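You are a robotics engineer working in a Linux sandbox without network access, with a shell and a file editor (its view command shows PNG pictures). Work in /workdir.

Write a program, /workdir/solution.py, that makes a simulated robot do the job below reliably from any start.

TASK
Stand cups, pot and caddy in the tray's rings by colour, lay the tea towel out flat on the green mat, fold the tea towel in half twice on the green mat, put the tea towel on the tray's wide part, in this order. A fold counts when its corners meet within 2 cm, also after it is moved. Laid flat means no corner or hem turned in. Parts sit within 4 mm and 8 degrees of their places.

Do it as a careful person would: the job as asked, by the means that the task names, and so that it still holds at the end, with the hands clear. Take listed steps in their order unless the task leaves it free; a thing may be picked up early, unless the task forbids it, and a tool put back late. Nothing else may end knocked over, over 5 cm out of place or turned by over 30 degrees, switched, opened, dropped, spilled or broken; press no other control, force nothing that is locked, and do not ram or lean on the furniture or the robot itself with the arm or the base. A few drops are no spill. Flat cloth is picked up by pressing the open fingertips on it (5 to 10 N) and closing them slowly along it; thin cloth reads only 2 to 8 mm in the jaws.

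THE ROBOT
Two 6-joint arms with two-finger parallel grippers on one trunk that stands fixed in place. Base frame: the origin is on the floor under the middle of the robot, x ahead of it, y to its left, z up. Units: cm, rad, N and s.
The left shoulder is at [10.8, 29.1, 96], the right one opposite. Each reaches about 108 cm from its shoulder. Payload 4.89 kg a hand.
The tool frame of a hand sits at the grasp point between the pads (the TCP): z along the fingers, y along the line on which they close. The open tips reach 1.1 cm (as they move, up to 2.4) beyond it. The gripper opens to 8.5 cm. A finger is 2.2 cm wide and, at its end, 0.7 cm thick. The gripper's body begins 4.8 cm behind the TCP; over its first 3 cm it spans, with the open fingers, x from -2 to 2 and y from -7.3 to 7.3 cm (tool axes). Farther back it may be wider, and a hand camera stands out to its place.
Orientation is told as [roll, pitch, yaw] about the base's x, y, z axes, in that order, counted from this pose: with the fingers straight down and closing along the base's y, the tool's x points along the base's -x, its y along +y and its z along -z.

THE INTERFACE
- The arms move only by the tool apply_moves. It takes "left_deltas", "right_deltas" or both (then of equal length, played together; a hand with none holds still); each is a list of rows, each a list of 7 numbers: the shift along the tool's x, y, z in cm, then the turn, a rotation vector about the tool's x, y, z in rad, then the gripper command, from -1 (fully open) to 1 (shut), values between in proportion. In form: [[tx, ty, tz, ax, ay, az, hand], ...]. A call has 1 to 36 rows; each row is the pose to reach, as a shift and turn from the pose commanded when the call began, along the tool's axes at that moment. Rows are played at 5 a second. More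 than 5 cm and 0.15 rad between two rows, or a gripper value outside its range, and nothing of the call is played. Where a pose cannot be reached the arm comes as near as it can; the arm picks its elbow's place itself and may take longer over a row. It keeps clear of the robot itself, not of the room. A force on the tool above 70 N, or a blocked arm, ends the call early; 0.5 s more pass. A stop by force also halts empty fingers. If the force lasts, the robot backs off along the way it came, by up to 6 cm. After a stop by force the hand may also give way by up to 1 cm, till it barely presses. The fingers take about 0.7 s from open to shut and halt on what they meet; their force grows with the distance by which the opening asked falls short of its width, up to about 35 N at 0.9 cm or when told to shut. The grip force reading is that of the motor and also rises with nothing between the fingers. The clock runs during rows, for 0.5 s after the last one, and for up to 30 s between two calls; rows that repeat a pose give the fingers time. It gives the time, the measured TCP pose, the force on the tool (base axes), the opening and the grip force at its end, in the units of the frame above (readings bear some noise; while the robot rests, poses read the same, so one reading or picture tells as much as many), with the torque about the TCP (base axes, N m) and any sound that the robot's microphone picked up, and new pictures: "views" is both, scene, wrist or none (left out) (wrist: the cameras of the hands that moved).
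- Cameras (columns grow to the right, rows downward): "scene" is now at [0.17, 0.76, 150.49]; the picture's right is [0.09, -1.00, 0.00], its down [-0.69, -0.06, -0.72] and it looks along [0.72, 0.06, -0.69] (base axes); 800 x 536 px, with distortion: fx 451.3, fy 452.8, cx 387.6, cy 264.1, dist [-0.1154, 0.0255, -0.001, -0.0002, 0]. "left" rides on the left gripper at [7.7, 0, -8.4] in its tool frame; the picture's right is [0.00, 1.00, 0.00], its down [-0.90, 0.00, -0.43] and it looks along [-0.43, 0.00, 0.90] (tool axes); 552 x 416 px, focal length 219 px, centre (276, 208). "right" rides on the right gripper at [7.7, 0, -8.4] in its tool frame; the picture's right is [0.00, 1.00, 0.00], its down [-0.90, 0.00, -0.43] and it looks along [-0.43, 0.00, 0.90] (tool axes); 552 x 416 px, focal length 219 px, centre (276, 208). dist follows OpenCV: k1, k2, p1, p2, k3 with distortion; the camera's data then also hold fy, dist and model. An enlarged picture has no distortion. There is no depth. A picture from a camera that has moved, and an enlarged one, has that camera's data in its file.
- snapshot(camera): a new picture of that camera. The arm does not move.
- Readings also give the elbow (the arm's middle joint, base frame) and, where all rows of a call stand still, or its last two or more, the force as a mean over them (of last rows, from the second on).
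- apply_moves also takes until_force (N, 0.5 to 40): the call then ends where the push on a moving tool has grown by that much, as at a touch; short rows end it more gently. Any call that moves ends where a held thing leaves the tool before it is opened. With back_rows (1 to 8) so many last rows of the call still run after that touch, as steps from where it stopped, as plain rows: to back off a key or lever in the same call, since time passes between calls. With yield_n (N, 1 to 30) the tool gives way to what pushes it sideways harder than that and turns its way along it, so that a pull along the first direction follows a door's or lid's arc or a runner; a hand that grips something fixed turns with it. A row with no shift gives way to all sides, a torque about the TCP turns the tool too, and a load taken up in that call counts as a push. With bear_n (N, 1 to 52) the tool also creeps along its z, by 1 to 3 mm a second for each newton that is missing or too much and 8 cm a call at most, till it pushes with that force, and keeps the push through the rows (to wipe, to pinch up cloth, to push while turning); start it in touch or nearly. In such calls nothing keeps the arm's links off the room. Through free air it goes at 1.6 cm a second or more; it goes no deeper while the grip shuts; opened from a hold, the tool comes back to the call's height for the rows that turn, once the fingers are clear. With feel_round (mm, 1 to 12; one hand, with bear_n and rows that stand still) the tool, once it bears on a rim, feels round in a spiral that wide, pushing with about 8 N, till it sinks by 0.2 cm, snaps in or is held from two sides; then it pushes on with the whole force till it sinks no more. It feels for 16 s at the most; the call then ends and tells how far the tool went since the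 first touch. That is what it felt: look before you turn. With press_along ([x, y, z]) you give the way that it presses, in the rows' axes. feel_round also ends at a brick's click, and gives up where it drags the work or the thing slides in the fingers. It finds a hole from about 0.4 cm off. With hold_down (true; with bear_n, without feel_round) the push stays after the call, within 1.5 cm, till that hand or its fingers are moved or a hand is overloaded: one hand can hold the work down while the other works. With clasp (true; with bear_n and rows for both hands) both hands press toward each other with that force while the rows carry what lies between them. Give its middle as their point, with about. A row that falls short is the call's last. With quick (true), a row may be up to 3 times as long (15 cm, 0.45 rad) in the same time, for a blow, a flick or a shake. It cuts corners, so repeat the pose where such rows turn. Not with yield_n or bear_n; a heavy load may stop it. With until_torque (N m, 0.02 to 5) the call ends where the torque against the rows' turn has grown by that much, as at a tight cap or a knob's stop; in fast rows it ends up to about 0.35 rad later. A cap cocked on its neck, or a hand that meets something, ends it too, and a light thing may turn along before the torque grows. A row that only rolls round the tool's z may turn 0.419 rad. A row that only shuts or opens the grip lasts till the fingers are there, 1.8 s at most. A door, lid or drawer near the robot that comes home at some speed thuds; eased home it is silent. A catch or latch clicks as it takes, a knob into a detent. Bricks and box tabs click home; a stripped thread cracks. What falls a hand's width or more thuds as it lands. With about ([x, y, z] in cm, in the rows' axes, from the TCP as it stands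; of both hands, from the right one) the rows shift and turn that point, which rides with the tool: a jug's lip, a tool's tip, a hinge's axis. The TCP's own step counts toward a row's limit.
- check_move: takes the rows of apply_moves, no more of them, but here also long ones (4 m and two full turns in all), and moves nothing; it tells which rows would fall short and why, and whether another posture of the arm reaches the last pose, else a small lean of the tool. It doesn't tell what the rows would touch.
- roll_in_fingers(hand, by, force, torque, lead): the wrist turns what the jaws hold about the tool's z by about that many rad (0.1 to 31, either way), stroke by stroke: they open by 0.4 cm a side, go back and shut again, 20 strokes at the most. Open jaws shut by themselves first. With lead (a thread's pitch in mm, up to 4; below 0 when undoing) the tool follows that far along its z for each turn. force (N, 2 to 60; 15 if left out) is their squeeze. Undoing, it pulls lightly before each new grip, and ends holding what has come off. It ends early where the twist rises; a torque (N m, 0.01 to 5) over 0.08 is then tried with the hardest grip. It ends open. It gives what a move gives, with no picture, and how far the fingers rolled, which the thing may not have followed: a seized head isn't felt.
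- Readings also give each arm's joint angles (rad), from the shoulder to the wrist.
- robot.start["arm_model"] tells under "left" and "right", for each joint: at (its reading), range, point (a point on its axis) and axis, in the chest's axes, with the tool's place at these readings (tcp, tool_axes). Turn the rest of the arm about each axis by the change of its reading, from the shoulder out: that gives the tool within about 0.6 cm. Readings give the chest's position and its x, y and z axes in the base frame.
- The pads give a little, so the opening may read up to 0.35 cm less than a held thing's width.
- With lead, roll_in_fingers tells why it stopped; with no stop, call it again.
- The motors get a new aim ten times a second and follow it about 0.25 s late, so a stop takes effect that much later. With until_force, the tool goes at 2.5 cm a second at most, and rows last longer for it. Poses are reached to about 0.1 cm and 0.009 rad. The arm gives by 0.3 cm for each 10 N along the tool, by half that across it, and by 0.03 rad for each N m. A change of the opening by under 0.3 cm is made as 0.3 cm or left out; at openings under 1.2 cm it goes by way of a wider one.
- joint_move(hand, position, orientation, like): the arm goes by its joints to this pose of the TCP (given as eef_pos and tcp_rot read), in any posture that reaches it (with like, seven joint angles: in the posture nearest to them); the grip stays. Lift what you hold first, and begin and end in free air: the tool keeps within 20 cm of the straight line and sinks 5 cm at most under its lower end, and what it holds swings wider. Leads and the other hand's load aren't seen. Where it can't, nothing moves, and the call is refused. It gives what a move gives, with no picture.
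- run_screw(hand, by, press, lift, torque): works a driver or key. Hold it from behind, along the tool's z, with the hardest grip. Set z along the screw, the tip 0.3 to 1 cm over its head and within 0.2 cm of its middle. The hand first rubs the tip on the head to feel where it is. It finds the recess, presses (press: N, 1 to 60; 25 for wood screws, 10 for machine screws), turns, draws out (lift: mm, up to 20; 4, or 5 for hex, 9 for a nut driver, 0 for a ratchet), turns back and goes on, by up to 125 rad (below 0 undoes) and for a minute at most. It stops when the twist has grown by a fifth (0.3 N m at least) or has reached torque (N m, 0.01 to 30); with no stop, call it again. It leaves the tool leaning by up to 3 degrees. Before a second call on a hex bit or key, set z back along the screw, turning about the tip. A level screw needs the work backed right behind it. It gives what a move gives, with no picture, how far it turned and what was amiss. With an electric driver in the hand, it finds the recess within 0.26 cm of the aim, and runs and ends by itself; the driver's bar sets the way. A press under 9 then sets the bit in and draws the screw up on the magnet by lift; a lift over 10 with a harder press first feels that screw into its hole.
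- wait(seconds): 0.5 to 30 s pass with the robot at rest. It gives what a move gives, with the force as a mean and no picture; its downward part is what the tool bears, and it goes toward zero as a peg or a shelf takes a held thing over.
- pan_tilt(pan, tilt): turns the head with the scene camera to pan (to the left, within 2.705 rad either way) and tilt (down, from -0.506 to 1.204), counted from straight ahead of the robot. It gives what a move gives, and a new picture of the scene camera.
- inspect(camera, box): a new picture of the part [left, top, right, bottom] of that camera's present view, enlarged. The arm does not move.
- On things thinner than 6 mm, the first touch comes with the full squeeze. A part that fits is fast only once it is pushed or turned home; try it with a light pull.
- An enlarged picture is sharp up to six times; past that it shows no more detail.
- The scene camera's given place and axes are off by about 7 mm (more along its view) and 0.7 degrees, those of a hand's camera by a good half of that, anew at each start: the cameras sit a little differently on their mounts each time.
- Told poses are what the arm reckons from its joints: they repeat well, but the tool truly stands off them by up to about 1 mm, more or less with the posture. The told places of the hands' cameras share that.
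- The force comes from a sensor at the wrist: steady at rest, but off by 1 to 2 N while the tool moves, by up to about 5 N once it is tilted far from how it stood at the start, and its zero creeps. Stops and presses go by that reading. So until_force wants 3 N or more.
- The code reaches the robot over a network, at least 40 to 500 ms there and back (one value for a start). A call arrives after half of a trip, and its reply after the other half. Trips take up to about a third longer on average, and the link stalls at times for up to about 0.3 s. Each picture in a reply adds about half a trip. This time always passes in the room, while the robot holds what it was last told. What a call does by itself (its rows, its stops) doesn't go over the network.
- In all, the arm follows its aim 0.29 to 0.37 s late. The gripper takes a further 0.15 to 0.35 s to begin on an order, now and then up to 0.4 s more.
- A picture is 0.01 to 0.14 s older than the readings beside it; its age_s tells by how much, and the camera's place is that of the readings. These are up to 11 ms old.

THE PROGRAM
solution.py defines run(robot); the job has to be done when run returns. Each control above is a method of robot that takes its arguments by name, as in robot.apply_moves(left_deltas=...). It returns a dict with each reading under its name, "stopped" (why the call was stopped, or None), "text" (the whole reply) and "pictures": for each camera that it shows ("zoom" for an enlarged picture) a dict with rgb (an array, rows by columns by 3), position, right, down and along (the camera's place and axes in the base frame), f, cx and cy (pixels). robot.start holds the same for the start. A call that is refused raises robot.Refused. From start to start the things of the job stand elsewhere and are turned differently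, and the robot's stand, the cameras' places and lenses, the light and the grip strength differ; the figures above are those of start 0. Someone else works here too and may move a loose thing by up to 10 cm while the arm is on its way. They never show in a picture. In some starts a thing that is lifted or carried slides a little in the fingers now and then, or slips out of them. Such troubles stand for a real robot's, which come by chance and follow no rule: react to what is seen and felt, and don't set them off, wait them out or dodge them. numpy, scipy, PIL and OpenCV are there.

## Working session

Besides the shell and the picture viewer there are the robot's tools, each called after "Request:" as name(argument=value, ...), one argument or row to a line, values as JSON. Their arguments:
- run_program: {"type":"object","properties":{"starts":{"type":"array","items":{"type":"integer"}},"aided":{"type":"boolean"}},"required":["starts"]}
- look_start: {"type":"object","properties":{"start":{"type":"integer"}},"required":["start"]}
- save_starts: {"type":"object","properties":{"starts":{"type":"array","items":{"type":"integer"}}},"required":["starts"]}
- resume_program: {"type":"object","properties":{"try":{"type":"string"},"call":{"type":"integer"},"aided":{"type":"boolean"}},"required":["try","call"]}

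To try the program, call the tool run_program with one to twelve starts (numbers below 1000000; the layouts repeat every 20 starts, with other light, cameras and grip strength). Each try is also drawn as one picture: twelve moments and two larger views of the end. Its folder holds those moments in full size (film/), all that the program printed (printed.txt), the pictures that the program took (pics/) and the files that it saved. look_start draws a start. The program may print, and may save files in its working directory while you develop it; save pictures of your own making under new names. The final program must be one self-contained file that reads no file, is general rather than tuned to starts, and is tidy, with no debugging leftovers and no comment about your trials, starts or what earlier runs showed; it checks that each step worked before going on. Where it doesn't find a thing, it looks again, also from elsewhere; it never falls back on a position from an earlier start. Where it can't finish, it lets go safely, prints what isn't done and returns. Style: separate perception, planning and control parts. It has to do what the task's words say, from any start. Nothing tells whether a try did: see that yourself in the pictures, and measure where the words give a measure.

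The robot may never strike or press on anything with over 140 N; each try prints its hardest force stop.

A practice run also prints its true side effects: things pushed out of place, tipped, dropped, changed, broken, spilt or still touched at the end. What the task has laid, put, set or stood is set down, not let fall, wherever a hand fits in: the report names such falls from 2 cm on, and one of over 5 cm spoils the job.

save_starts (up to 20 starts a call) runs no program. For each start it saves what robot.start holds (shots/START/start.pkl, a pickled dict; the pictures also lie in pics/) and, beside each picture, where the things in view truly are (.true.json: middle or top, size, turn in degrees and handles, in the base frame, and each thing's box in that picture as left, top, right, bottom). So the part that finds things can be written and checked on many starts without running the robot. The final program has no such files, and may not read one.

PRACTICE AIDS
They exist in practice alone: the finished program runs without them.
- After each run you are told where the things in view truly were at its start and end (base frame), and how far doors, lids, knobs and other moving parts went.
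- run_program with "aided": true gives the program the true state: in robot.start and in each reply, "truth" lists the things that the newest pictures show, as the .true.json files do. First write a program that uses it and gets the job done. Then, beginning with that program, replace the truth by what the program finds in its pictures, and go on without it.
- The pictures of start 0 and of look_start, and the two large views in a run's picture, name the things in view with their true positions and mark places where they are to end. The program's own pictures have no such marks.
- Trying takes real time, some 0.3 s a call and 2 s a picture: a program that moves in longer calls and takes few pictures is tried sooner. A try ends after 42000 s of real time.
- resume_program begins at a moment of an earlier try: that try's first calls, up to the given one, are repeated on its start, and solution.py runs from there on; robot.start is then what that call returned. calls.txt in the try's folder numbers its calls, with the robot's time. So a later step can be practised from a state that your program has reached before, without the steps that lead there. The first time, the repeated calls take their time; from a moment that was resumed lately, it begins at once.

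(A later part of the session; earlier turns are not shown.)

```bash
cd /workdir; cat build.sh; cat exp/dev.py; cat exp/xl.py
```

```text
#!/bin/bash
# ./build.sh -> final solution.py ; ./build.sh dev [extra.py] -> with logging wrapper
cd /workdir
cat src/*.py > solution.py
if [ "$1" = dev ]; then
  sed '/^#EXTRA#/,$d' exp/dev.py >> solution.py
  shift; for f in "$@"; do cat "$f" >> solution.py; done
  sed '1,/^#EXTRA#/d' exp/dev.py >> solution.py
fi
python3 -m py_compile solution.py && wc -l solution.py; rm -rf __pycache__

# ---------------- development wrapper (not part of the final program) ----------------
import time as _time, pickle as _pickle, traceback as _tb, builtins as _b, os as _os
np.set_printoptions(precision=2, suppress=True, linewidth=200)
_LOG = open('log.txt', 'a'); _T0 = _time.time(); TRUTH = {}; CAP = [1500]
START = int(_os.getcwd().split('start')[-1].split('_')[0]) if 'start' in _os.getcwd() else -1
def log(*a): _b.print(*a, file=_LOG, flush=True)
def print(*a): log('PRINT', *a); _b.print(*a)
class _Spy:
    def __init__(s, robot):
        s.r = robot; s.start = robot.start; s.Refused = robot.Refused; s.n = 0; s.pics = 0; s.note(robot.start)
    def note(s, reply):
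        t = reply.get('truth')
        if t:
            TRUTH['all'] = t
            for x in t: TRUTH[x['name']] = x
    def __getattr__(s, name):
        def call(**kw):
            if _time.time() - _T0 > CAP[0]: raise RuntimeError('dev time cap')
            s.n += 1; r = getattr(s.r, name)(**kw); s.note(r)
            if name in ('snapshot', 'inspect'):
                s.pics += 1; t = TRUTH.get('tea towel', {})
                log(f"{s.n:3d} pic {kw['camera']}", 'towel', t.get('own_corners'), t.get('lies_open'), t.get('top_z'))
            else:
                hs = [h for h in HANDS if h + '_deltas' in kw]
                n = len(kw[hs[0] + '_deltas']) if hs else 0
                log(f"{s.n:3d} real {_time.time()-_T0:4.0f} t {r['time']:5.1f} n{n}", *[f"{h[0]} {r[h+'_eef_pos']} {np.array(r[h+'_tcp_rot'])} F{r[h+'_ft_force']} w{r[h+'_width']} g{r[h+'_gripper_force']}" for h in hs],
                    (r['stopped'] or '')[:70], *[x[:150] for x in r['text'].split('\n') if 'reach' in x or 'short' in x or 'sound' in x])
            return r
        return call
def _traced(name, show):
    f = globals().get(name)
    if f is None: return
    def g(*a, **k):
        r = f(*a, **k)
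        try: log('   >', name, show(r, *a))
        except Exception as e: log('   >', name, 'show failed', e)
        return r
    globals()[name] = g
_NM = {'cup': 'small tea cup', 'pot': 'sugar pot', 'caddy': 'tea caddy'}
def _err(t):
    c = [x for x in TRUTH.get('all', []) if x['name'] == _NM[t.kind.name]]
    if not c: return ''
    x = min(c, key=lambda x: distance(x['centre'][:2], t.foot[:2]))
    return f"err {t.foot - np.r_[x['centre'][:2], x['foot_top_z'][0]]} tilt {x['tilt']}"
def _terr(t):
    x = TRUTH.get('tea tray')
    return x and f"err {t.centre - x['centre'][:2]} {math.degrees(wrap(t.yaw - math.radians(x['yaw']))):.1f}"
_depth = [0]
_traced('touch_table', lambda r, *a: r)
_traced('calibrate_mount', lambda r, *a: (r[0], r[1].centre, round(r[2], 2)))
_traced('survey_tea_set', lambda r, *a: [(t.kind.name, t.foot, round(t.score, 2), _err(t)) for t in r.things])
_traced('refine_tray', lambda r, *a: (r[0].centre, round(r[1], 2), _terr(r[0])))
_traced('plan_carry', lambda r, *a: r)
_rt = refine_thing
def refine_thing(views, *a, **k):
    r = _rt(views, *a, **k)
    if len(views) == 1: log('   > refine_thing', r.kind.name, r.foot, 'from', a[0].foot, round(r.score, 2), _err(r))
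    return r
_traced('plan_spreads', lambda r, arms, tips, z: ([(t.place, 'B' if t.blue else 'W', round(t.likeness, 2)) for t in tips], r and ({h: (p.spot, round(p.pose.yaw, 2), p.pose.lean) for h, p in r[0][0].items()}, r[0][1])))
_traced('pull_taut', lambda r, *a: r)
_N = [0]
def draw_towel(tw, k=1):
    im = np.clip(tw.top.rgb * tw.top.seen[..., None], 0, 255).astype(np.uint8).copy(); tips = tw.tips() if len(tw.outline) else []
    P = lambda p: tuple(int(round(v)) for v in ((p - tw.top.low) / tw.CELL)[::-1])
    for t in tips:
        c = (255, 0, 0) if t.likeness > .6 else (255, 160, 0)
        cv2.line(im, P(t.place), P(t.place + 3 * t.along), c, 1)
    im = np.ascontiguousarray(im[::-1, ::-1]); H, W = im.shape[:2]
    for t in tips:
        x, y = P(t.place - 2 * unit(t.along + t.across)); cv2.putText(im, f"{'B' if t.blue else 'W'}{t.likeness:.2f}".replace('0.', '.'), (W - x - 14, H - y + 4), 0, 0.4, (255, 255, 255))
    _N[0] += 1; cv2.imwrite(f'top{_N[0]:02d}.png', im[60:, :, ::-1])
    r = Rectangle.around(tw.outline) if len(tw.outline) else None
    return f"top{_N[0]} area {tw.area:.0f}", r and f"{r.centre} {r.length:.1f} x {r.width:.1f} dir {math.degrees(angle_of(r.along)):.0f} dent {r.margin(tw.outline).max():.1f}"
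_traced('look_at_mat', lambda r, *a: draw_towel(r))
def _keep(rig, table, **more):
    _pickle.dump(dict(start={k: v for k, v in rig.robot.start.items() if k in ('arm_model', 'chest position', 'pictures')}, mounts=rig.mounts, whites=rig.whites, z=table.z, mat=table.mat.__dict__, **more), open('state.pkl', 'wb'))
def _restore(robot, folder):
    st = _pickle.load(open(f'/workdir/runs/{folder}/state.pkl', 'rb'))
    robot.start = dict(robot.start, **st['start']); rig = Rig(robot); rig.mounts, rig.whites = st['mounts'], st['whites']
    rig.asked = {h: (0.0 if rig.opening(h) < 1.5 else rig.opening(h)) for h in HANDS}
    return rig, Table(st['z'], Rectangle(**st['mat'])), st
#EXTRA#
_run = run
def run(robot):
    try: _run(_Spy(robot))
    except BaseException:
        log(_tb.format_exc()); raise
    log('END real', round(_time.time() - _T0))
def shot(rig, cam, target, r=6.0, name=None):
    pts = np.array(target) + r * np.array([[1,1,0],[-1,-1,0],[1,-1,0],[-1,1,0],[0,0,.8]])
    p = rig.picture(cam, pts)
    _N[0] += 1; cv2.imwrite(f's{_N[0]:02d}_{name}.png', p['rgb'][::-1, ::-1, ::-1] if cam != 'scene' else p['rgb'][..., ::-1])
def tc(): return np.array(TRUTH['tea towel']['own_corners'])[:, :2]
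def hem_pinches(rig, z, cl, cr, inward, ci=CORNER_INSET, hi=HEM_INSET):
    out = {}
    for hand, c, o in (('left', cl, cr), ('right', cr, cl)):
        a = unit(o - c); spot = c + ci * a + hi * left_of(a) * np.sign(left_of(a) @ inward)
        out[hand] = plan_pinch(rig.arms[hand], spot, a, z)[0]
    return out
def both(rig, pinches, stations, pace):
    rig.move({h: [pinches[h].at(s[h][0], s[h][1], wrap(TOWARD_OTHER_HAND[h] - pinches[h].pose.yaw), s[h][2] if len(s[h]) > 2 else (0, 0)) for s in stations] for h in HANDS}, pace)
def pair(x, y, half, z, lean=(0, 0)): return {h: (np.array([x, y + s * half]), z, lean) for h, s in zip(HANDS, (1, -1))}
def slow_take(rig, P, z, opening=PINCH_OPENING, force=8.0):
    rig.rise(P, z + 10, BRISK); rig.preset(P, opening)
    dz = (tip_reach(opening) - tip_reach(PINCH_OPENING)) * UP
    rig.move({h: [p.at(p.spot, z + 10), p.pose.shifted(3.0 * UP)] for h, p in P.items()})
    rig.move({h: [p.pose.shifted(dz + 0.8 * UP), p.pose.shifted(dz)] for h, p in P.items()}, GENTLE)
    ws = [opening] * 3 + list(np.arange(opening - 0.4, 1.3, -0.4)) + [1.0, 0, 0, 0, 0]
    rows = [[0, 0, 0, 0, 0, 0, float(1 - 2 * w / 8.5)] for w in ws]
    rig.reply = rig.robot.apply_moves(**{h + '_deltas': rows for h in P}, bear_n=force); rig.preset(P, 0.0)
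def follow(rig, P, track, pace):
    rig.move({h: [p.at(p.spot + (dx, dy), zz) for dx, dy, zz in track] for h, p in P.items()}, pace)
RUN = int(_os.path.basename(_os.getcwd()).split('_')[0]) if _os.path.basename(_os.getcwd())[:3].isdigit() else -1
def spread():
    c = np.array(TRUTH['tea towel']['own_corners'])[:, :2]
    log('   > SPREAD', np.round([distance(c[i], c[j]) for i, j in ((0, 1), (2, 3), (0, 3), (1, 2), (0, 2), (1, 3))], 1))
def open_on_floor(rig, hands, opening, force):
    ws = [0, 0, 0] + list(np.arange(1.2, opening, 0.6)) + [opening] * 3
    rows = [[0, 0, 0, 0, 0, 0, float(1 - 2 * w / 8.5)] for w in ws]
    rig.reply = rig.robot.apply_moves(**{h + '_deltas': rows for h in hands}, bear_n=force); rig.preset(hands, opening)
```

```bash
cd /workdir; cat src/00_head.py src/10_geometry.py src/20_camera.py src/30_towel.py
```

```text
"""Sets a tea tray: cups, pot and caddy go into their rings, then the tea towel is spread on
the green mat, folded in half twice and laid on the tray's wide part.

Parts: geometry, perception, planning, control, and the job's steps. Units are cm, rad and N,
in the robot's base frame.
"""
import functools
import itertools
import math
from dataclasses import dataclass, replace

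import cv2
import numpy as np
from scipy import ndimage, optimize
from scipy.spatial.transform import Rotation



# ======================================================================================
# Geometry
# ======================================================================================

UP = np.array([0.0, 0.0, 1.0])
TOOL_DOWN = np.diag([-1.0, 1.0, -1.0])


def unit(vector):
    vector = np.asarray(vector, float)
    return vector / max(np.linalg.norm(vector), 1e-9)


def distance(a, b):
    return float(np.linalg.norm(np.asarray(a, float) - np.asarray(b, float)))


def heading(angle):
    return np.array([math.cos(angle), math.sin(angle)])


def angle_of(vector):
    return math.atan2(vector[1], vector[0])


def left_of(vector):
    return np.array([-vector[1], vector[0]])


def wrap(angle):
    return (angle + math.pi) % (2 * math.pi) - math.pi


def at_height(xy, z):
    """Points of the plane (any leading shape) as 3D points at height z."""
    xy = np.asarray(xy, float)[..., :2]
    return np.concatenate([xy, np.broadcast_to(z, xy.shape[:-1])[..., None]], axis=-1)


def turn(rotation_vector):
    return Rotation.from_rotvec(rotation_vector).as_matrix()


@dataclass
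class Pose:
    """A hand's pose: fingers down, turned by yaw, then leaned the way `lean` points and by
    as many rad as it is long. The jaws close across the yaw's heading; the camera sits behind."""
    position: np.ndarray
    yaw: float = 0.0
    lean: np.ndarray = (0.0, 0.0)

    def __post_init__(self):
        self.position, self.lean = np.array(self.position, float), np.array(self.lean, float)
        self.axes = turn(at_height(-left_of(self.lean), 0.0)) @ turn(self.yaw * UP) @ TOOL_DOWN

    @classmethod
    def placing(cls, tool_point, place, yaw, lean):
        """The pose that puts a point given in tool axes at a place."""
        return cls(place - cls(np.zeros(3), yaw, lean).axes @ tool_point, yaw, lean)

    @classmethod
    def from_readings(cls, position, roll_pitch_yaw, yaw_near):
        axes = Rotation.from_euler("xyz", roll_pitch_yaw).as_matrix() @ TOOL_DOWN
        lean = unit(axes[:2, 2]) * math.acos(min(1.0, -axes[2, 2]))
        upright = turn(at_height(left_of(lean), 0.0)) @ axes
        return cls(position, yaw_near + wrap(angle_of(-upright[:, 0]) - yaw_near), lean)

    def place_of(self, tool_points):
        return self.position + np.asarray(tool_points, float) @ self.axes.T

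    def shifted(self, shift):
        return Pose(self.position + shift, self.yaw, self.lean)

    def toward(self, other, share):
        return Pose(self.position + share * (other.position - self.position),
                    self.yaw + share * (other.yaw - self.yaw),
                    self.lean + share * (other.lean - self.lean))

    def turn_to(self, other):
        """An upper bound on the angle turned on the way to another pose."""
        return abs(other.yaw - self.yaw) + distance(other.lean, self.lean)


@dataclass
class Rectangle:
    centre: np.ndarray
    along: np.ndarray
    length: float
    width: float

    @classmethod
    def around(cls, points):
        """The smallest rectangle round the points; `along` follows its longer side."""
        centre, (first, second), degrees = cv2.minAreaRect(np.float32(points))
        along = heading(math.radians(degrees))
        if first < second:
            first, second, along = second, first, left_of(along)
        return cls(np.array(centre), along, first, second)

    def point(self, along, across):
        """The point at these shares (-1 to 1) of the half length and half width."""
        return (self.centre + along * self.length / 2 * self.along
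                + across * self.width / 2 * left_of(self.along))

    def corners(self, grown=0.0):
        return np.array([self.point(a, b) + grown * (a * self.along + b * left_of(self.along))
                         for a, b in ((-1, -1), (1, -1), (1, 1), (-1, 1))])

    def margin(self, points):
        """How far inside the outline each point lies; negative outside."""
        offset = np.asarray(points, float)[..., :2] - self.centre
        return np.minimum(self.length / 2 - np.abs(offset @ self.along),
                          self.width / 2 - np.abs(offset @ left_of(self.along)))


# ======================================================================================
# Perception: cameras
# ======================================================================================

FULLY_OPEN = 8.5


class View:
    """One picture with its camera's pose and lens; for a hand camera, the jaws' opening too."""

    def __init__(self, picture, mount=np.zeros(6), white=np.ones(3), opening=None):
        told_axes = np.array([picture["right"], picture["down"], picture["along"]], float).T
        self.axes = told_axes @ turn(mount[3:])
        self.position = np.array(picture["position"], float) + told_axes @ mount[:3]
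        self.focal = np.array([picture["f"], picture.get("fy", picture["f"])], float)
        self.centre = np.array([picture["cx"], picture["cy"]], float) - 0.5
        self.distortion = np.array(picture.get("dist", np.zeros(5)), float)
        self.raw, self.white, self.opening = picture["rgb"], white, opening

    def rgb(self):
        """The picture without the camera's colour cast."""
        return np.float32(self.raw / self.white)

    def project(self, points):
        """Pixels of the points, and whether each is in the picture and clear of the hand."""
        local = (np.asarray(points, float) - self.position) @ self.axes
        flat = local[..., :2] / np.maximum(local[..., 2:], 1e-3)
        x, y = flat[..., 0], flat[..., 1]
        seen = (local[..., 2] > 0) & (x * x + y * y < 2.5)
        if self.opening is not None:
            seen &= ~self.behind_hand(x, y)
        if self.distortion.any():
            k1, k2, p1, p2, k3 = self.distortion
            r2 = np.minimum(x * x + y * y, 2.5)
            radial = 1 + r2 * (k1 + r2 * (k2 + r2 * k3))
            flat = np.stack([x * radial + 2 * p1 * x * y + p2 * (r2 + 2 * x * x),
                             y * radial + p1 * (r2 + 2 * y * y) + 2 * p2 * x * y], axis=-1)
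        pixels = flat * self.focal + self.centre
        seen &= ((pixels >= 0) & (pixels <= np.array(self.raw.shape[1::-1]) - 1)).all(axis=-1)
        return pixels, seen

    def behind_hand(self, x, y):
        """Whether the hand that carries this camera hides these directions of view."""
        gap = 0.087 * self.opening / 2 - 0.05
        outer = gap + 0.2 + 1.2 * np.maximum(y - 0.12, 0) + 2.0 * np.maximum(y - 0.3, 0)
        return (y > 0.68) | ((y > 0.12) & (np.abs(x) > gap) & (np.abs(x) < outer))

    def sample(self, image, points):
        """Values of an image of this view at the points, and which of them are seen."""
        pixels, seen = self.project(points)
        listed = np.float32(pixels).reshape(-1, 2)
        padded = np.resize(listed, (-(-len(listed) // 1024), 1024, 2))
        values = cv2.remap(image, padded, None, cv2.INTER_LINEAR)
        values = values.reshape(-1, *image.shape[2:])[:len(listed)]
        return values.reshape(seen.shape + image.shape[2:]), seen


class TopView:
    """A rectangular piece of a level plane as if seen from straight above."""

    def __init__(self, view, low, high, z, cell):
        self.low, self.cell = np.asarray(low, float), cell
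        shape = np.ceil((np.asarray(high) - self.low) / cell).astype(int)
        self.grid = self.place(np.moveaxis(np.indices(shape), 0, -1))
        self.rgb, self.seen = view.sample(view.rgb, at_height(self.grid, z))

    def place(self, index):
        return self.low + np.asarray(index) * self.cell

    def lookup(self, image, points):
        """Values of an image on this grid at the nearest cells; zero beyond its border."""
        index = np.rint((np.asarray(points)[..., :2] - self.low) / self.cell).astype(int)
        inside = ((index >= 0) & (index < image.shape[:2])).all(axis=-1)
        index = index * inside[..., None]
        return image[index[..., 0], index[..., 1]] * inside


def chroma(rgb):
    """Log ratios green to red and blue to green: colour apart from brightness."""
    logs = np.log(np.maximum(rgb, 0) + 6.0)
    return logs[..., 1] - logs[..., 0], logs[..., 2] - logs[..., 1]


def is_green(rgb):
    over_red, blue_over = chroma(rgb)
    return (over_red > 0.1) & (blue_over < 0.02)


def is_blue(rgb):
    over_red, blue_over = chroma(rgb)
    return (blue_over > 0.2) & (over_red > 0.1)


def is_red(rgb):
    over_red, blue_over = chroma(rgb)
    return (over_red < -0.55) & (blue_over > -0.45)


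def is_white(rgb):
    over_red, blue_over = chroma(rgb)
    return (np.abs(over_red + 0.03) < 0.13) & (np.abs(blue_over + 0.02) < 0.15)


def is_wood(rgb):
    over_red, blue_over = chroma(rgb)
    return (np.abs(over_red + 0.25) < 0.2) & (np.abs(blue_over + 0.5) < 0.25)


def white_of(colours):
    """A camera's colour cast, from colours of which the brighter ones are truly white."""
    colours = np.float32(colours).reshape(-1, 3)
    unclipped = colours[colours.max(axis=1) < 245]
    colours = unclipped if len(unclipped) > 20 else colours
    bright = colours[colours.min(axis=1) >= np.percentile(colours.min(axis=1), 85)]
    return np.median(bright / np.maximum(bright.mean(axis=1, keepdims=True), 1), axis=0)


def disc(radius):
    size = 2 * int(round(radius)) + 1
    return cv2.getStructuringElement(cv2.MORPH_ELLIPSE, (size, size))


def opened(mask, radius):
    return cv2.morphologyEx(np.uint8(mask), cv2.MORPH_OPEN, disc(radius)) > 0


def closed(mask, radius):
    return cv2.morphologyEx(np.uint8(mask), cv2.MORPH_CLOSE, disc(radius)) > 0


def heaviest_patch(mask, weight=None):
    """The connected part of a mask with the most cells, or with the most weight."""
    labels, count = ndimage.label(mask)
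    if count == 0:
        return mask
    sums = np.bincount(labels.ravel(), (mask if weight is None else weight & mask).ravel())
    return (labels == np.argmax(sums)) & mask


# ======================================================================================
# Perception: the towel
# ======================================================================================

TOWEL_LENGTH, TOWEL_WIDTH = 43.5, 29.0
STRIPE_PITCH, STRIPE_WIDTH = 4.83, 1.2


def thin_blue(rgb, seen, cell):
    """Which cells of a top view are blue and too narrow for anything but a stripe."""
    blue = is_blue(rgb) & seen
    return blue & ~opened(blue, 2.0 / cell)


def stripe_spots(view, low, high, z, spacing=2.0):
    """Places at height z in a region where the towel's blue stripes are seen."""
    top = TopView(view, low, high, z, 0.25)
    stripes = thin_blue(top.rgb, top.seen, top.cell)
    spots = top.grid[stripes & heaviest_patch(closed(stripes, 12), stripes)]
    return spacing * np.unique(np.rint(spots / spacing), axis=0)


def stripes_end(spots, outward):
    """Where the stripes of a heap end on one side, and the way that they run there."""
    near_end = spots[spots @ outward > (spots @ outward).max() - 5.0]
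    gaps = (near_end[:, None] - near_end).reshape(-1, 2)
    gaps = gaps[np.linalg.norm(gaps, axis=1) < 3.0]
    way = np.linalg.eigh(gaps.T @ gaps + 0.1 * len(gaps) * np.outer(outward, outward))[1][:, 1]
    way = way * np.sign(way @ outward)
    last = near_end[near_end @ way > (near_end @ way).max() - 3.0] @ left_of(way)
    return (near_end @ way).max() * way + (last.min() + last.max()) / 2 * left_of(way), way


@dataclass(eq=False)
class Tip:
    """A point of the towel's outline that juts out, with the directions of its two edges.

    likeness (0 to 1) tells how much it looks like one of the towel's own corners; then
    `along` follows the long hem.
    """
    place: np.ndarray
    along: np.ndarray
    across: np.ndarray
    likeness: float


class TowelView:
    """The towel's outline and stripes, as one view shows them on a plain, level ground."""

    CELL = 0.15

    def __init__(self, view, ground, z, has_ground_colour):
        corners = ground.corners(2.0)
        self.top = top = TopView(view, corners.min(axis=0), corners.max(axis=0), z + 0.15, self.CELL)
        rgb = cv2.GaussianBlur(top.rgb, (0, 0), 0.8)
        within = (ground.margin(top.grid) > 0.35) & top.seen
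        self.stripes = thin_blue(rgb, within, self.CELL)
        self.bare = has_ground_colour(rgb) & within
        if self.bare.any():
            tints = np.stack(chroma(rgb), axis=-1)
            usual = np.median(tints[self.bare], axis=0)
            self.bare &= tints @ usual > usual @ usual / 2
        cloth = heaviest_patch(opened(within & ~self.bare, 2), self.stripes)
        self.outline = self.trace_outline(cloth) if (cloth & self.stripes).any() else np.zeros((0, 2))
        cloth = np.zeros(cloth.shape, np.uint8)
        if len(self.outline):
            self.outline = self.sharpened(self.outline, view, z + 0.15)
            cv2.fillPoly(cloth, [np.int32(np.rint((self.outline - top.low) / self.CELL))[:, ::-1]], 1)
        self.area = cloth.sum() * self.CELL ** 2
        self.depth = (ndimage.distance_transform_edt(cloth)
                      - ndimage.distance_transform_edt(1 - cloth)) * self.CELL

    def trace_outline(self, cloth, step=0.2):
        """Evenly spaced points round the cloth, counterclockwise."""
        contours = cv2.findContours(np.uint8(cloth), cv2.RETR_EXTERNAL, cv2.CHAIN_APPROX_NONE)[0]
        points = self.top.place(max(contours, key=len)[::-1, 0, ::-1])
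        points = ndimage.gaussian_filter1d(points, 1.0, axis=0, mode="wrap")
        if cv2.contourArea(np.float32(points), oriented=True) < 0:
            points = points[::-1]
        travelled = np.r_[0, np.cumsum(np.linalg.norm(np.diff(points, axis=0), axis=1))]
        stations = np.arange(0, travelled[-1], step)
        return np.stack([np.interp(stations, travelled, axis) for axis in points.T], axis=1)

    @staticmethod
    def sharpened(outline, view, z):
        """The outline, moved sideways to where the picture changes most steeply."""
        tangents = ndimage.gaussian_filter1d(outline, 2.0, axis=0, order=1, mode="wrap")
        normals = tangents[:, ::-1] * (1, -1) / (np.linalg.norm(tangents, axis=1)[:, None] + 1e-9)
        offsets = np.arange(-0.9, 0.61, 0.05)
        colours = view.sample(view.rgb, at_height(
            outline[:, None] + offsets[:, None] * normals[:, None], z))[0]
        steepness = np.linalg.norm(ndimage.gaussian_filter1d(colours, 1.5, axis=1, order=1), axis=2)
        shifts = offsets[np.argmax(steepness * (np.abs(offsets + 0.1) < 0.45), axis=1)]
        return outline + ndimage.median_filter(shifts, 7, mode="wrap")[:, None] * normals

    def rectangle(self):
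        """The rectangle that fits the outline best, and how far the two are apart at most."""
        def shaped(values):
            return Rectangle(values[:2], heading(values[2]), *values[3:])

        rough = Rectangle.around(self.outline)
        best = shaped(optimize.least_squares(
            lambda values: shaped(values).margin(self.outline),
            [*rough.centre, angle_of(rough.along), rough.length, rough.width],
            loss="soft_l1", f_scale=0.2).x)
        gaps = np.linalg.norm(best.corners()[:, None] - self.outline, axis=2).min(axis=1)
        return best, max(np.abs(best.margin(self.outline)).max(), gaps.max())

    def tips(self):
        """The outline's jutting points."""
        ahead, behind = (np.roll(self.outline, shift, axis=0) - self.outline for shift in (-10, 10))
        angles = (np.arctan2(*behind.T[::-1]) - np.arctan2(*ahead.T[::-1])) % (2 * math.pi)
        sharpest = (angles == ndimage.minimum_filter1d(angles, 15, mode="wrap")) & (angles < 2.35)
        return [self.tip_at(index) for index in np.flatnonzero(sharpest)]

    def tip_at(self, index):
        """The tip at a point of the outline, read as the kind of corner that it resembles most."""
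        sides = [self.outline.take(index + way * np.arange(3, 19), axis=0, mode="wrap")
                 for way in (1, -1)]
        lines = [(side.mean(axis=0), unit(side[8:].mean(axis=0) - side[:8].mean(axis=0)))
                 for side in sides]
        (a, first), (b, second) = lines
        crossing = a + first * np.linalg.lstsq(np.c_[first, -second], b - a, rcond=None)[0][0]
        place = crossing if distance(crossing, self.outline[index]) < 0.8 else self.outline[index]
        bend = max(np.abs((side - middle) @ left_of(way)).max()
                   for side, (middle, way) in zip(sides, lines))
        squareness = math.exp(-(first @ second / 0.45) ** 2 - (bend / 0.5) ** 2)
        squareness *= self.top.lookup(self.bare, place - 0.7 * unit(first + second))
        return max((Tip(place, along, across, squareness * self.match(place, along, across, blue_hem))
                    for along, across in ((first, second), (second, first))
                    for blue_hem in (True, False)), key=lambda tip: tip.likeness)

    def match(self, corner, along, across, blue_hem):
        """How well (0 to 1) the stripes next to a point are those at a corner of the towel."""
        def blue_at(depths):
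            runs = np.linspace(0.6, 3.6, 11)[:, None, None]
            return self.top.lookup(self.stripes, corner + runs * along + depths[:, None] * across)

        white_width = STRIPE_PITCH - STRIPE_WIDTH
        stripe = (0.0 if blue_hem else white_width) + STRIPE_WIDTH * np.array([0.15, 0.5, 0.85])
        gap = (STRIPE_WIDTH if blue_hem else 0.0) + np.linspace(0.5, white_width - 0.7, 6)
        return float(blue_at(stripe).any(axis=1).mean() * (1 - blue_at(gap).mean()) ** 4)
```

```bash
cd /workdir; cat src/40_reach.py src/44_pinches.py src/46_tracks.py
```

```text
# ======================================================================================
# Planning: what the arms reach, and the hand's shape
# ======================================================================================

HANDS = ("left", "right")
CAMERA_PLACE = np.array([7.7, 0.0, -8.4])
CAMERA_AXES = np.array([[0.0, 1.0, 0.0], [-0.903, 0.0, -0.43], [-0.43, 0.0, 0.903]])
CAMERA_AIM = np.array([-0.243, 0.0, 0.97])
FINGER_HALF_WIDTH, FINGER_THICKNESS = 1.1, 0.75


class Trouble(Exception):
    """A step cannot go on as it was planned."""


class Arm:
    """Which poses one arm can take, from the robot's description of its joints."""

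    def __init__(self, start, hand):
        model = start["arm_model"][hand]
        points, axes = np.array(model["point"], float), np.array(model["axis"], float)
        tcp, fingers = np.array(model["tcp"], float), np.array(model["tool_axes"][2], float)
        links = np.diff(points[[1, 3, 4]], axis=0)
        self.base = points[0] + start["chest position"]
        self.span = np.linalg.norm(np.cross(links, axes[1]), axis=1).sum()
        self.wrist_length = abs((points[6] - points[5]) @ axes[5])
        self.hand_length = (tcp - points[5]) @ fingers
        self.side_offset = (tcp - self.hand_length * fingers - points[0]) @ axes[1]
        self.roll_limit = model["range"][6][1] - 0.15
        self.turns_yaw = np.array([axes[0, 2], 0, 0, 0, 0, 0, axes[6, 2]])

    def rough_yaw(self, joint_angles):
        """The hand's yaw with its whole turns, which the orientation alone doesn't tell."""
        return float(self.turns_yaw @ joint_angles)

    def outward(self, place):
        return unit(place[:2] - self.base[:2])

    def reaches(self, pose, spare=1.2):
        fingers = pose.axes[:, 2]
        wrist = pose.position - self.hand_length * fingers - self.base
        azimuth = angle_of(wrist) - math.asin(self.side_offset / max(math.hypot(*wrist[:2]), 20))
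        hinge = at_height(left_of(heading(azimuth)), 0.0)
        forearm_end = wrist - self.wrist_length * unit(np.cross(fingers, hinge))
        stretch = np.linalg.norm(np.cross(forearm_end, hinge))
        return stretch < self.span - spare and abs(pose.yaw - azimuth) < self.roll_limit

    def placing(self, tool_point, place, yaw, lean=(0.0, 0.0)):
        """The pose that puts a tool point at a place, leaned outward as far as that takes."""
        for extra in np.arange(0.0, 1.2, 0.04):
            pose = Pose.placing(tool_point, place, yaw, lean + extra * self.outward(place))
            if self.reaches(pose):
                return pose
        raise Trouble(f"{np.round(place)} is out of reach")

    def viewpoint(self, target, standoff, yaw=0.0, tilt=0.0):
        """A pose from which the hand's camera has the target in view, clear of the fingers."""
        return self.placing(CAMERA_PLACE + standoff * CAMERA_AIM, target, yaw, tilt * heading(yaw))


def tip_reach(opening):
    """How far the fingertips stand out beyond the TCP."""
    return math.sqrt(5.7 ** 2 - (opening / 2 - 0.5) ** 2) - 3.3


def hand_shape(opening):
    """The hand as balls in tool axes: their centres and radii."""
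    tip, inner = tip_reach(opening), opening / 2
    balls = [(x, side * (inner + y), tip - back, 0.0) for side in (-1, 1)
             for x in (-FINGER_HALF_WIDTH, 0.0, FINGER_HALF_WIDTH)
             for y in (0.0, FINGER_THICKNESS) for back in (0.0, 1.2, 2.4, 3.6)]
    balls += [(x, side * (inner + y), tip - back, 0.7) for side in (-1, 1) for x in (-0.7, 0.7)
              for y, back in ((1.0, 4.4), (1.8, 5.4), (2.4, 6.8))]
    balls += [(0.0, y, -6.8, 2.0) for y in np.linspace(-inner - 1, inner + 1, 5)]
    balls += [(0.0, 0.0, z, 4.2) for z in (-11.0, -15.0, -19.0)] + [(0.0, 0.0, -24.0, 6.0)]
    balls += [(CAMERA_PLACE[0], y, CAMERA_PLACE[2] - 1.0, 2.8) for y in (-1.0, 1.0)]
    balls = np.array(balls)
    return balls[:, :3], balls[:, 3]


def path_rows(paths, pace):
    """Poses for each row along the hands' paths, evenly spaced and gentle at both ends."""
    rows = {hand: [] for hand in paths}
    legs = len(next(iter(paths.values()))) - 1
    for leg in range(legs):
        ends = {hand: path[leg:leg + 2] for hand, path in paths.items()}
        count = math.ceil(max(max(distance(a.position, b.position) / pace, a.turn_to(b) / 0.14)
                              for a, b in ends.values()) + 1e-6)
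        marks = list(np.arange(1.0, count + 1))
        if count > 1:
            marks = [0.4] * (leg == 0) + marks[:-1] + [count - 0.4] * (leg == legs - 1) + marks[-1:]
        for hand, (a, b) in ends.items():
            rows[hand] += [a.toward(b, mark / count) for mark in marks]
    return rows


# ======================================================================================
# Planning: where to pinch the towel
# ======================================================================================

AHEAD, LEFTWARD = np.array([1.0, 0.0]), np.array([0.0, 1.0])
SIDE = {"left": 1, "right": -1}
SHUT_TIP = tip_reach(0.0) * UP
TRAIL = {hand: unit([0.48, side]) for hand, side in SIDE.items()}  # from a hand to the tail it lays
PINCH_OPENINGS = {1: 3.5, 2: 6.0, 4: 8.0}  # by layers: only a high ridge takes the lower ones along


@dataclass
class Pinch:
    """Open fingertips set down at a spot; the ridge that they raise has the hand's yaw."""
    arm: Arm
    spot: np.ndarray
    ridge: np.ndarray
    opening: float
    pose: Pose

    def at(self, xy, z, turned=0.0, lean=(0.0, 0.0)):
        """The pose that has the shut fingertips at another place."""
        return self.arm.placing(SHUT_TIP, at_height(xy, z), self.pose.yaw + turned, np.array(lean))


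def turn_between(first, second):
    return wrap(angle_of(second) - angle_of(first))


def plan_pinch(arm, spot, ridge, z, opening, later_ridge=None):
    """The handiest way to set both fingertips down astride a ridge, or None; and its cost.

    The hand leans only about its closing line. With a later ridge, it may face either way,
    and has room to be turned to that.
    """
    half_turns = (0,) if later_ridge is None else (0, -1, 1, -2, 2)
    turned = 0.0 if later_ridge is None else turn_between(ridge, later_ridge)
    best = (None, math.inf)
    for half_turn, lean in itertools.product(half_turns, np.arange(-0.7, 0.71, 0.05)):
        yaw = angle_of(ridge) + half_turn * math.pi
        cost = 2 * lean ** 2 + 0.3 * (half_turn % 2) + 0.03 * abs(yaw)
        if cost < best[1] and abs(yaw + turned) < arm.roll_limit - 0.7:
            tips = at_height(spot, z + FINGER_HALF_WIDTH * abs(math.sin(lean)))
            pose = Pose.placing(tip_reach(opening) * UP, tips, yaw, lean * heading(yaw))
            if arm.reaches(pose) and arm.reaches(pose.shifted(4.0 * UP)):
                best = (Pinch(arm, spot, ridge, opening, pose), cost)
    return best


def spot_near(towel, tip, ridge, opening, spare):
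    """The place next to a tip at which both fingertips come down well within the cloth."""
    spots = tip.place + square_of_shifts(7.0, 0.2)[:, :2]
    pads = np.array([a * FINGER_HALF_WIDTH * ridge + b * opening / 2 * left_of(ridge)
                     for a in (-1, 1) for b in (-1, 1)])
    depths = towel.top.lookup(towel.depth, spots[:, None] + pads).min(axis=1)
    return spots[np.argmin(np.linalg.norm(spots - tip.place, axis=1)
                           + 4.0 * spare * np.maximum(spare - depths, 0))]


class Misses:
    """Where the towel was tried in vain; there the next pinch goes further in, and wider."""

    def __init__(self):
        self.places = []

    def count(self, place):
        return sum(distance(place, other) < 6.0 for other in self.places)

    def spot_and_opening(self, towel, tip, ridge):
        count = min(self.count(tip.place), 3)
        opening = PINCH_OPENINGS[1] + 0.7 * count
        return spot_near(towel, tip, ridge, opening, 0.75 + 0.4 * count), opening


def plan_spread(arms, towel, z, misses):
    """Pinches at the two tips that are likeliest to be the ends of a long hem, or None."""
    best = (0.0, None)
    for pair in itertools.permutations(towel.tips(), 2):
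        between = pair[0].place - pair[1].place
        span, way = np.linalg.norm(between), unit(between)
        lies_open = towel.area > 0.7 * TOWEL_LENGTH * TOWEL_WIDTH
        if span < TOWEL_WIDTH + 1 or way[1] < 0.3 or (lies_open and span > TOWEL_LENGTH + 2):
            continue
        on_hem = sum(tip.likeness * (abs(tip.along @ way) > 0.94) for tip in pair)
        merit = (math.prod((0.4 + tip.likeness) * 0.6 ** misses.count(tip.place) for tip in pair)
                 * (1 + 2 * on_hem * (span < TOWEL_LENGTH + 2)) * min(span / TOWEL_LENGTH, 1) ** 3)
        pinches = {}
        for hand, tip in zip(HANDS, pair):
            ridge = -SIDE[hand] * way
            spot, opening = misses.spot_and_opening(towel, tip, ridge)
            pinches[hand], cost = plan_pinch(arms[hand], spot, ridge, z, opening,
                                             -SIDE[hand] * LEFTWARD)
            merit *= math.exp(-0.5 * cost)
        if merit > best[0]:
            best = (merit, pinches)
    return best[1]


def plan_lift(arms, towel, z, misses):
    """A hand and its pinch at the tip that is likeliest to be a corner, or None."""
    best = (0.0, None)
    for tip, hand in itertools.product(towel.tips(), HANDS):
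        ridge = unit(tip.along + tip.across)
        spot, opening = misses.spot_and_opening(towel, tip, ridge)
        pinch, cost = plan_pinch(arms[hand], spot, ridge, z, opening, TRAIL[hand])
        merit = ((0.3 + tip.likeness) * distance(tip.place, towel.outline.mean(axis=0))
                 * 0.5 ** misses.count(tip.place) * math.exp(-cost))
        if merit > best[0]:
            best = (merit, (hand, pinch))
    return best[1]


def plan_fetch(arm, spots, obstacles, misses):
    """A pinch on a heap that is known by its stripes: at its left end, else where there is room."""
    heap = Rectangle.around(spots)
    end, outward = stripes_end(spots, heap.along * np.sign(heap.along[1]))
    places = [end - inset * outward for inset in (2.6, 4.0)]
    places += sorted(spots[::max(len(spots) // 40, 1)], key=lambda spot: distance(spot, end))
    for spot in places[min(misses.count(end), 1):]:
        opening = PINCH_OPENINGS[1] + 1.2 * min(misses.count(spot), 3)
        z = obstacles.tray.ground_at(spot)
        pinch, _ = plan_pinch(arm, spot, -outward, z, opening, TRAIL["left"])
        if pinch and misses.count(spot) < 4 and obstacles.leave_room_for(pinch):
            return pinch
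    return None


def press_spots(towel):
    """Where to press on the towel's far part, left and right, to slide it."""
    inside = towel.top.grid[towel.depth > min(2.7, towel.depth.max() - 0.2)]
    spots = {hand: inside[np.argmax(inside @ (1.0, 0.5 * SIDE[hand]))] for hand in HANDS}
    if spots["left"][1] - spots["right"][1] < 18:
        return {"right": inside[np.argmax(inside @ AHEAD)]}
    return spots


def plan_slide(arm, spot, shift, z):
    """The first and last pose of a hand that presses on the cloth and slides it."""
    pinch, _ = plan_pinch(arm, spot + shift, AHEAD, z, PINCH_OPENINGS[1])
    if pinch is None:
        raise Trouble("the towel's far side is out of reach")
    return pinch.pose.shifted(-at_height(shift, 0.0)), pinch.pose


def plan_crease(arms, middle, way, length, z, layers):
    """Pinches near both ends of a crease that is to be, or None. `way` points to the left hand's."""
    pinches = {}
    for hand in HANDS:
        ridge = -SIDE[hand] * way if abs(way[1]) > 0.7 else way * np.sign(way[0])
        spot = middle + SIDE[hand] * (length / 2 - 1.6 - 0.2 * layers) * way
        pinches[hand], _ = plan_pinch(arms[hand], spot, ridge, z, PINCH_OPENINGS[layers])
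    return pinches if all(pinches.values()) else None


# ======================================================================================
# Planning: the paths that lay, fold and drag the towel
# ======================================================================================

@dataclass
class Hold:
    """Two pinches that are carried as one. A bearing is that from the right one to the left."""
    pinches: dict

    def __post_init__(self):
        left, right = (self.pinches[hand].spot for hand in HANDS)
        self.middle, self.bearing = (left + right) / 2, angle_of(left - right)
        self.span = distance(left, right)

    def paths(self, stations):
        """Each hand's poses at stations of middle, z, bearing and, if given, lean."""
        return {hand: [pinch.at(middle + SIDE[hand] * self.span / 2 * heading(bearing), z,
                                wrap(bearing - self.bearing), *lean)
                       for middle, z, bearing, *lean in stations]
                for hand, pinch in self.pinches.items()}

    def lifting(self, middle, bearing, table_z, height):
        """Stations that lift the cloth clear and then bring it over another place."""
        return [(self.middle + gone * (middle - self.middle), table_z + risen * height,
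                 self.bearing + gone * wrap(bearing - self.bearing))
                for gone, risen in ((0.0, 0.3), (0.1, 0.8), (0.5, 1.0), (1.0, 1.0))]


def laying_track(hang, drag, last_height):
    """(Distance gone, height) of a hand that lays hanging cloth out behind itself and drags it
    on a little, which smooths its tail."""
    return [(0.3 * hang + 1.0, 0.8 * hang), (0.85 * hang + 1.0, 0.2 * hang + 1.0),
            (hang + drag - 2.0, last_height + 1.0), (hang + drag, last_height)]


def rounded(corners):
    """A smooth path along a polygon."""
    points = np.array(corners, float)
    for _ in range(3):
        cuts = np.minimum(0.25, 6.0 / np.linalg.norm(np.diff(points, axis=0), axis=1))[:, None]
        steps = np.diff(points, axis=0) * cuts
        inner = np.stack([points[:-1] + steps, points[1:] - steps], axis=1).reshape(-1, 2)
        points = np.vstack([points[:1], inner[1:-1], points[-1:]])
    return points


def trailing_headings(path, first, length=7.0):
    """The headings along a path of something that is towed and starts with the first."""
    headings = [first]
    for step in np.diff(path, axis=0):
        askew = wrap(angle_of(step) - headings[-1])
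        headings.append(headings[-1] + askew * (1 - math.exp(-np.linalg.norm(step) / length)))
    return headings


def way_into(tray):
    """The direction in which to enter the wide part, over one of its short sides."""
    along = tray.wide_part.along
    return along * np.sign(along @ (AHEAD + LEFTWARD))


def towing_track(tray, start, first_heading, lead):
    """(Place, z, heading) of a hand that tows the folded towel low over the table and the rim.

    It ends as far beyond the wide part's middle as the hand leads the towel's middle. Hanging
    freely, the layers would shift against each other.
    """
    way, middle = way_into(tray), tray.wide_part.centre
    corners = rounded([start, middle - (Tray.HALF + 11.0) * way, middle + lead * way])
    gone = np.r_[0, np.cumsum(np.linalg.norm(np.diff(corners, axis=0), axis=1))]
    stations = np.linspace(0, gone[-1], int(gone[-1] / 2.2) + 2)
    path = np.stack([np.interp(stations, gone, axis) for axis in corners.T], axis=1)
    past_rim = stations - (gone[-1] - lead - Tray.HALF)
    heights = np.interp(past_rim, (-14.0, -5.0, 3.0, Tray.HALF + lead), (3.0, 6.3, 6.3, 2.2))
    return list(zip(path, tray.table_z + heights, trailing_headings(path, first_heading)))
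```

```bash
cd /workdir; cat src/60_rig.py src/62_cloth.py src/70_table.py src/90_run.py
```

```text
# ======================================================================================
# Control: arms, grippers and cameras
# ======================================================================================

BRISK, STEADY, GENTLE = 4.8, 3.0, 1.0
PARKED = {"left": Pose([48.0, 62.0, 104.0]), "right": Pose([50.0, -50.0, 104.0])}


class Rig:
    """The robot, commanded in poses of the base frame. Paces are in cm a row."""

    def __init__(self, robot):
        self.robot, self.reply = robot, robot.start
        self.arms = {hand: Arm(robot.start, hand) for hand in HANDS}
        self.asked = {hand: min(FULLY_OPEN, self.opening(hand)) for hand in HANDS}
        self.lenses = dict(robot.start["pictures"])
        self.mounts = {camera: np.zeros(6) for camera in self.lenses}
        self.whites = {camera: white_of(picture["rgb"]) for camera, picture in self.lenses.items()}

    def pose(self, hand):
        return Pose.from_readings(self.reply[hand + "_eef_pos"], self.reply[hand + "_tcp_rot"],
                                  self.arms[hand].rough_yaw(self.reply[hand + "_joint angles"]))

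    def opening(self, hand):
        return self.reply[hand + "_width"]

    def force(self, hand):
        return np.array(self.reply[hand + "_ft_force"], float)

    def tip(self, hand):
        return self.pose(hand).place_of(tip_reach(self.opening(hand)) * UP)

    @staticmethod
    def row(base, pose, opening):
        return [*map(float, (pose.position - base.position) @ base.axes),
                *map(float, Rotation.from_matrix(base.axes.T @ pose.axes).as_rotvec()),
                float(1 - 2 * opening / FULLY_OPEN)]

    def play(self, rows, **options):
        """Plays rows of poses, in as many calls as it takes; tells whether they all ran."""
        while len(next(iter(rows.values()))):
            bases = {hand: self.pose(hand) for hand in rows}
            count = min(len(list(itertools.takewhile(lambda pose: bases[hand].turn_to(pose) < 2.4,
                                                     rows[hand][:36]))) for hand in rows)
            self.reply = self.robot.apply_moves(
                **{hand + "_deltas": [self.row(bases[hand], pose, self.asked[hand])
                                      for pose in poses[:count]]
                   for hand, poses in rows.items()}, **options)
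            if self.reply["stopped"]:
                return False
            for hand, poses in rows.items():
                if distance(self.pose(hand).position, poses[count - 1].position) > 1.5:
                    raise Trouble(f"the {hand} arm fell short of a pose")
            rows = {hand: poses[count:] for hand, poses in rows.items()}
        return True

    def move(self, paths, pace=BRISK):
        """Moves one hand or both together along lists of poses."""
        rows = path_rows({hand: [self.pose(hand), *path] for hand, path in paths.items()}, pace)
        if not self.play(rows):
            raise Trouble(self.reply["stopped"])

    def go(self, hand, *poses, pace=BRISK):
        self.move({hand: poses}, pace)

    def go_until_touch(self, hand, *poses, pace, force=4.0):
        """Moves along poses; tells whether the hand met something on the way."""
        return not self.play(path_rows({hand: [self.pose(hand), *poses]}, pace), until_force=force)

    def feel_for_hole(self, hand):
        """Presses what the hand holds down and feels round until it sinks."""
        pose = self.pose(hand)
        self.play({hand: [pose] * 2}, bear_n=8.0, feel_round=5.0,
                  press_along=[*map(float, -UP @ pose.axes)])

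    def preset(self, hands, opening):
        """Asks for an opening that the jaws take during the next move."""
        self.asked.update({hand: opening for hand in hands})

    def grip(self, hands, opening):
        """Sets the opening of the hands' jaws and waits for them."""
        self.preset(hands, opening)
        self.play({hand: [self.pose(hand)] for hand in hands})

    def sweep_jaws(self, hands, opening, press, lead):
        """Shuts the jaws, or opens them from shut, slowly and with their tips pressing down.

        With a lead other than zero, only the finger on that side moves over the ground.
        """
        count, deltas = round(max(opening, *map(self.asked.get, hands)) / 0.45) - 1, {}
        for hand in hands:
            base, wide = self.pose(hand), max(opening, self.asked[hand])
            steps = [wide, wide, *np.linspace(wide, 1.3, count), 0.0, 0.0][::-1 if opening else 1]
            deltas[hand + "_deltas"] = [
                self.row(base, base.shifted(at_height(lead, 0.0) * (step - steps[0]) / 2), step)
                for step in steps]
        self.reply = self.robot.apply_moves(**deltas, bear_n=press)
        self.preset(hands, opening)

    def rise(self, hands, z, pace=STEADY):
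        """Lifts the hands that are lower than z straight up to that height."""
        paths = {hand: [self.arms[hand].placing(np.zeros(3), at_height(pose.position, z), pose.yaw,
                                                pose.lean)]
                 for hand in hands for pose in [self.pose(hand)] if pose.position[2] < z - 1}
        if paths:
            self.move(paths, pace)

    def park(self, hands):
        self.move({hand: [PARKED[hand]] for hand in hands})

    def turn_head(self, pan, tilt):
        self.reply = self.robot.pan_tilt(pan=pan, tilt=tilt)
        self.lenses["scene"] = self.reply["pictures"]["scene"]

    def picture(self, camera, framing=None):
        """A new picture; enlarged round the points of framing, if they are given."""
        if framing is None:
            return self.robot.snapshot(camera=camera)["pictures"][camera]
        lens = self.lenses[camera]
        if camera in HANDS:
            pose = self.pose(camera)
            axes = zip(("right", "down", "along"), CAMERA_AXES @ pose.axes.T)
            lens = dict(lens, position=pose.place_of(CAMERA_PLACE), **dict(axes))
        pixels = View(lens, self.mounts[camera]).project(framing)[0]
        size = np.array(lens["rgb"].shape[1::-1])
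        half = size / 2 * np.clip((np.ptp(pixels, axis=0) / size).max(), 0.17, 0.98)
        middle = np.clip((pixels.min(axis=0) + pixels.max(axis=0)) / 2, half, size - half)
        box = [int(round(value)) for value in (*(middle - half), *(middle + half))]
        return self.robot.inspect(camera=camera, box=box)["pictures"]["zoom"]

    def look(self, camera, framing=None):
        return View(self.picture(camera, framing), self.mounts[camera], self.whites[camera],
                    self.opening(camera) if camera in HANDS else None)


# ======================================================================================
# Control: pinching, stretching, sliding and letting go of cloth
# ======================================================================================

PINCH_PRESS, SLIDE_PRESS, SPREAD_PRESS = 8.0, 5.0, 4.0


def set_fingertips_down(rig, poses, clear_z):
    """Brings the hands by way of a clear height to just above the poses."""
    rig.rise(poses, clear_z, BRISK)
    rig.move({hand: [rig.arms[hand].placing(np.zeros(3), at_height(pose.position, clear_z), pose.yaw,
                                            pose.lean), pose.shifted(3.5 * UP)]
              for hand, pose in poses.items()})
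    rig.move({hand: [pose.shifted(0.4 * UP)] for hand, pose in poses.items()}, GENTLE)


def take_cloth(rig, pinches, clear_z, lead=(0.0, 0.0)):
    """Presses the open fingertips on the cloth, shuts them and checks that they hold it."""
    for hand, pinch in pinches.items():
        rig.preset([hand], pinch.opening)
    set_fingertips_down(rig, {hand: pinch.pose for hand, pinch in pinches.items()}, clear_z)
    rig.sweep_jaws(pinches, 0.0, PINCH_PRESS, lead)
    if not all(holds_cloth(rig, hand) for hand in pinches):
        raise Trouble("the fingers did not catch the towel")


def holds_cloth(rig, hand):
    return rig.asked[hand] == 0.0 and rig.opening(hand) > 0.07


def carry_cloth(rig, paths, pace):
    rig.move(paths, pace)
    if not all(holds_cloth(rig, hand) for hand in paths):
        raise Trouble("the towel slipped out of the fingers")


def pull_taut(rig):
    """Moves the hands apart along y until the cloth between them is taut; returns its span."""
    def span():
        return rig.tip("left")[1] - rig.tip("right")[1]

    shift = at_height(LEFTWARD * max(math.hypot(TOWEL_LENGTH, TOWEL_WIDTH) - span(), 0.0) / 2, 0.0)
    paths = {hand: [rig.pose(hand), rig.pose(hand).shifted(SIDE[hand] * shift)] for hand in HANDS}
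    rig.play(path_rows(paths, 0.3), until_force=3.0)
    if not all(holds_cloth(rig, hand) for hand in HANDS):
        raise Trouble("the towel slipped out of the fingers")
    return span()


def slide_cloth(rig, slides, clear_z):
    """Presses the open fingertips on the cloth at the first poses and slides it to the last."""
    rig.preset(slides, PINCH_OPENINGS[1])
    set_fingertips_down(rig, {hand: first for hand, (first, _) in slides.items()}, clear_z)
    rows = path_rows({hand: [first.shifted(0.4 * UP), last.shifted(0.4 * UP)]
                      for hand, (first, last) in slides.items()}, GENTLE)
    rig.play({hand: [rig.pose(hand)] * 3 + poses for hand, poses in rows.items()}, bear_n=SLIDE_PRESS)
    rig.rise(slides, clear_z)


def release_cloth(rig, hands, clear_z):
    """Opens the jaws and draws the fingers back along themselves, then up."""
    rig.grip(hands, 2.8)
    rig.move({hand: [pose.shifted(-5.0 * pose.axes[:, 2])]
              for hand in hands for pose in [rig.pose(hand)]}, 2.0)
    rig.rise(hands, clear_z, BRISK)


# ======================================================================================
# The job: getting to know the table
# ======================================================================================

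@dataclass
class Table:
    z: float
    mat: Rectangle
    edge_gap: float = 0.0

    @property
    def clear_z(self):
        """The height at which a hand passes over everything on the table."""
        return self.z + 13.0

    @property
    def near_x(self):
        return self.mat.centre[0] - self.mat.width / 2

    @property
    def left_y(self):
        return self.mat.centre[1] + self.mat.length / 2

    @property
    def tray_side(self):
        """The corners of the region that holds the tray, the things and the heaped towel."""
        return self.mat.centre + (-32.0, 0.0), self.mat.centre + (32.0, 75.0)


def locate_mat(rig):
    """The table with its rough height, and the head's view of it; looked for from several places."""
    for attempt, (x, y) in enumerate(((60.0, -15.0), (68.0, -35.0), (62.0, 0.0))):
        rig.move({"left": [PARKED["left"]], "right": [Pose([x, y, 108.0])]})
        from_hand = rig.look("right")
        rig.park(HANDS)
        if attempt:
            rig.turn_head(0.2 * (-1) ** attempt, 0.8)
        from_head = rig.look("scene")
        z = guess_table_height(from_head, from_hand)
        mat = z and find_mat(from_head, z)
        if mat:
            return Table(z, mat), from_head
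    raise Trouble("the green mat was not found")


def touch_table(rig, table):
    """The table's exact height, felt with the fingertips on the mat."""
    def tip_at(z):
        return Pose.placing(tip_reach(3.0) * UP, at_height(table.mat.point(-0.3, 0.4), z), 0.0, (0, 0))

    rig.preset(["right"], 3.0)
    rig.go("right", tip_at(table.z + 15), tip_at(table.z + 7))
    if not rig.go_until_touch("right", tip_at(table.z - 7), pace=0.4):
        raise Trouble("the table was not felt under the mat")
    z = rig.tip("right")[2]
    rig.rise(["right"], z + 15)
    return z


def calibrate_cameras(rig, table):
    """Finds each camera's colour cast and true mounting.

    Returns the mat's exact outline and the right hand's views of it.
    """
    targets = {"right": table.mat.point(-0.4, 0.45), "left": table.mat.point(0.75, 0.4)}
    pictures = {hand: [] for hand in targets}
    rig.preset(HANDS, FULLY_OPEN)
    for station in ((36, 1.1, -0.15), (30, 0.4, 0.4), (44, 0.0, 0.0), (38, -1.1, -0.1)):
        rig.move({hand: [rig.arms[hand].viewpoint(at_height(target, table.z), *station)]
                  for hand, target in targets.items()})
        for hand in targets:
            pictures[hand].append(rig.picture(hand))
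    rig.park(HANDS)
    pictures["scene"] = [rig.picture("scene", at_height(table.mat.corners(3.0), table.z))]
    mat = table.mat
    for camera, shots in pictures.items():
        opening = FULLY_OPEN if camera in HANDS else None
        white = table_white([View(shot, opening=opening) for shot in shots], mat, table.z)
        mount, mat, misfit = calibrate_mount(shots, white, opening, mat, table.z)
        if misfit > 1.0:
            raise Trouble(f"the {camera} camera does not show the mat's edges clearly")
        rig.whites[camera], rig.mounts[camera] = white, mount
    return mat, [View(shot, rig.mounts["right"], rig.whites["right"], FULLY_OPEN)
                 for shot in pictures["right"]]


def measure_table(rig):
    table, view = locate_mat(rig)
    table.z = touch_table(rig, table)
    table.mat = find_mat(view, table.z) or table.mat
    table.mat, views = calibrate_cameras(rig, table)
    table.edge_gap = np.median([table_edge_gap(view, table.mat, table.z) for view in views])
    return table


def run(robot):
    rig = Rig(robot)
    table = measure_table(rig)
    tea_set = seat_tea_set(rig, table)
    fold_onto_tray(rig, table, tea_set)
    seat_tea_set(rig, table, tea_set)
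    rig.park(HANDS)
```

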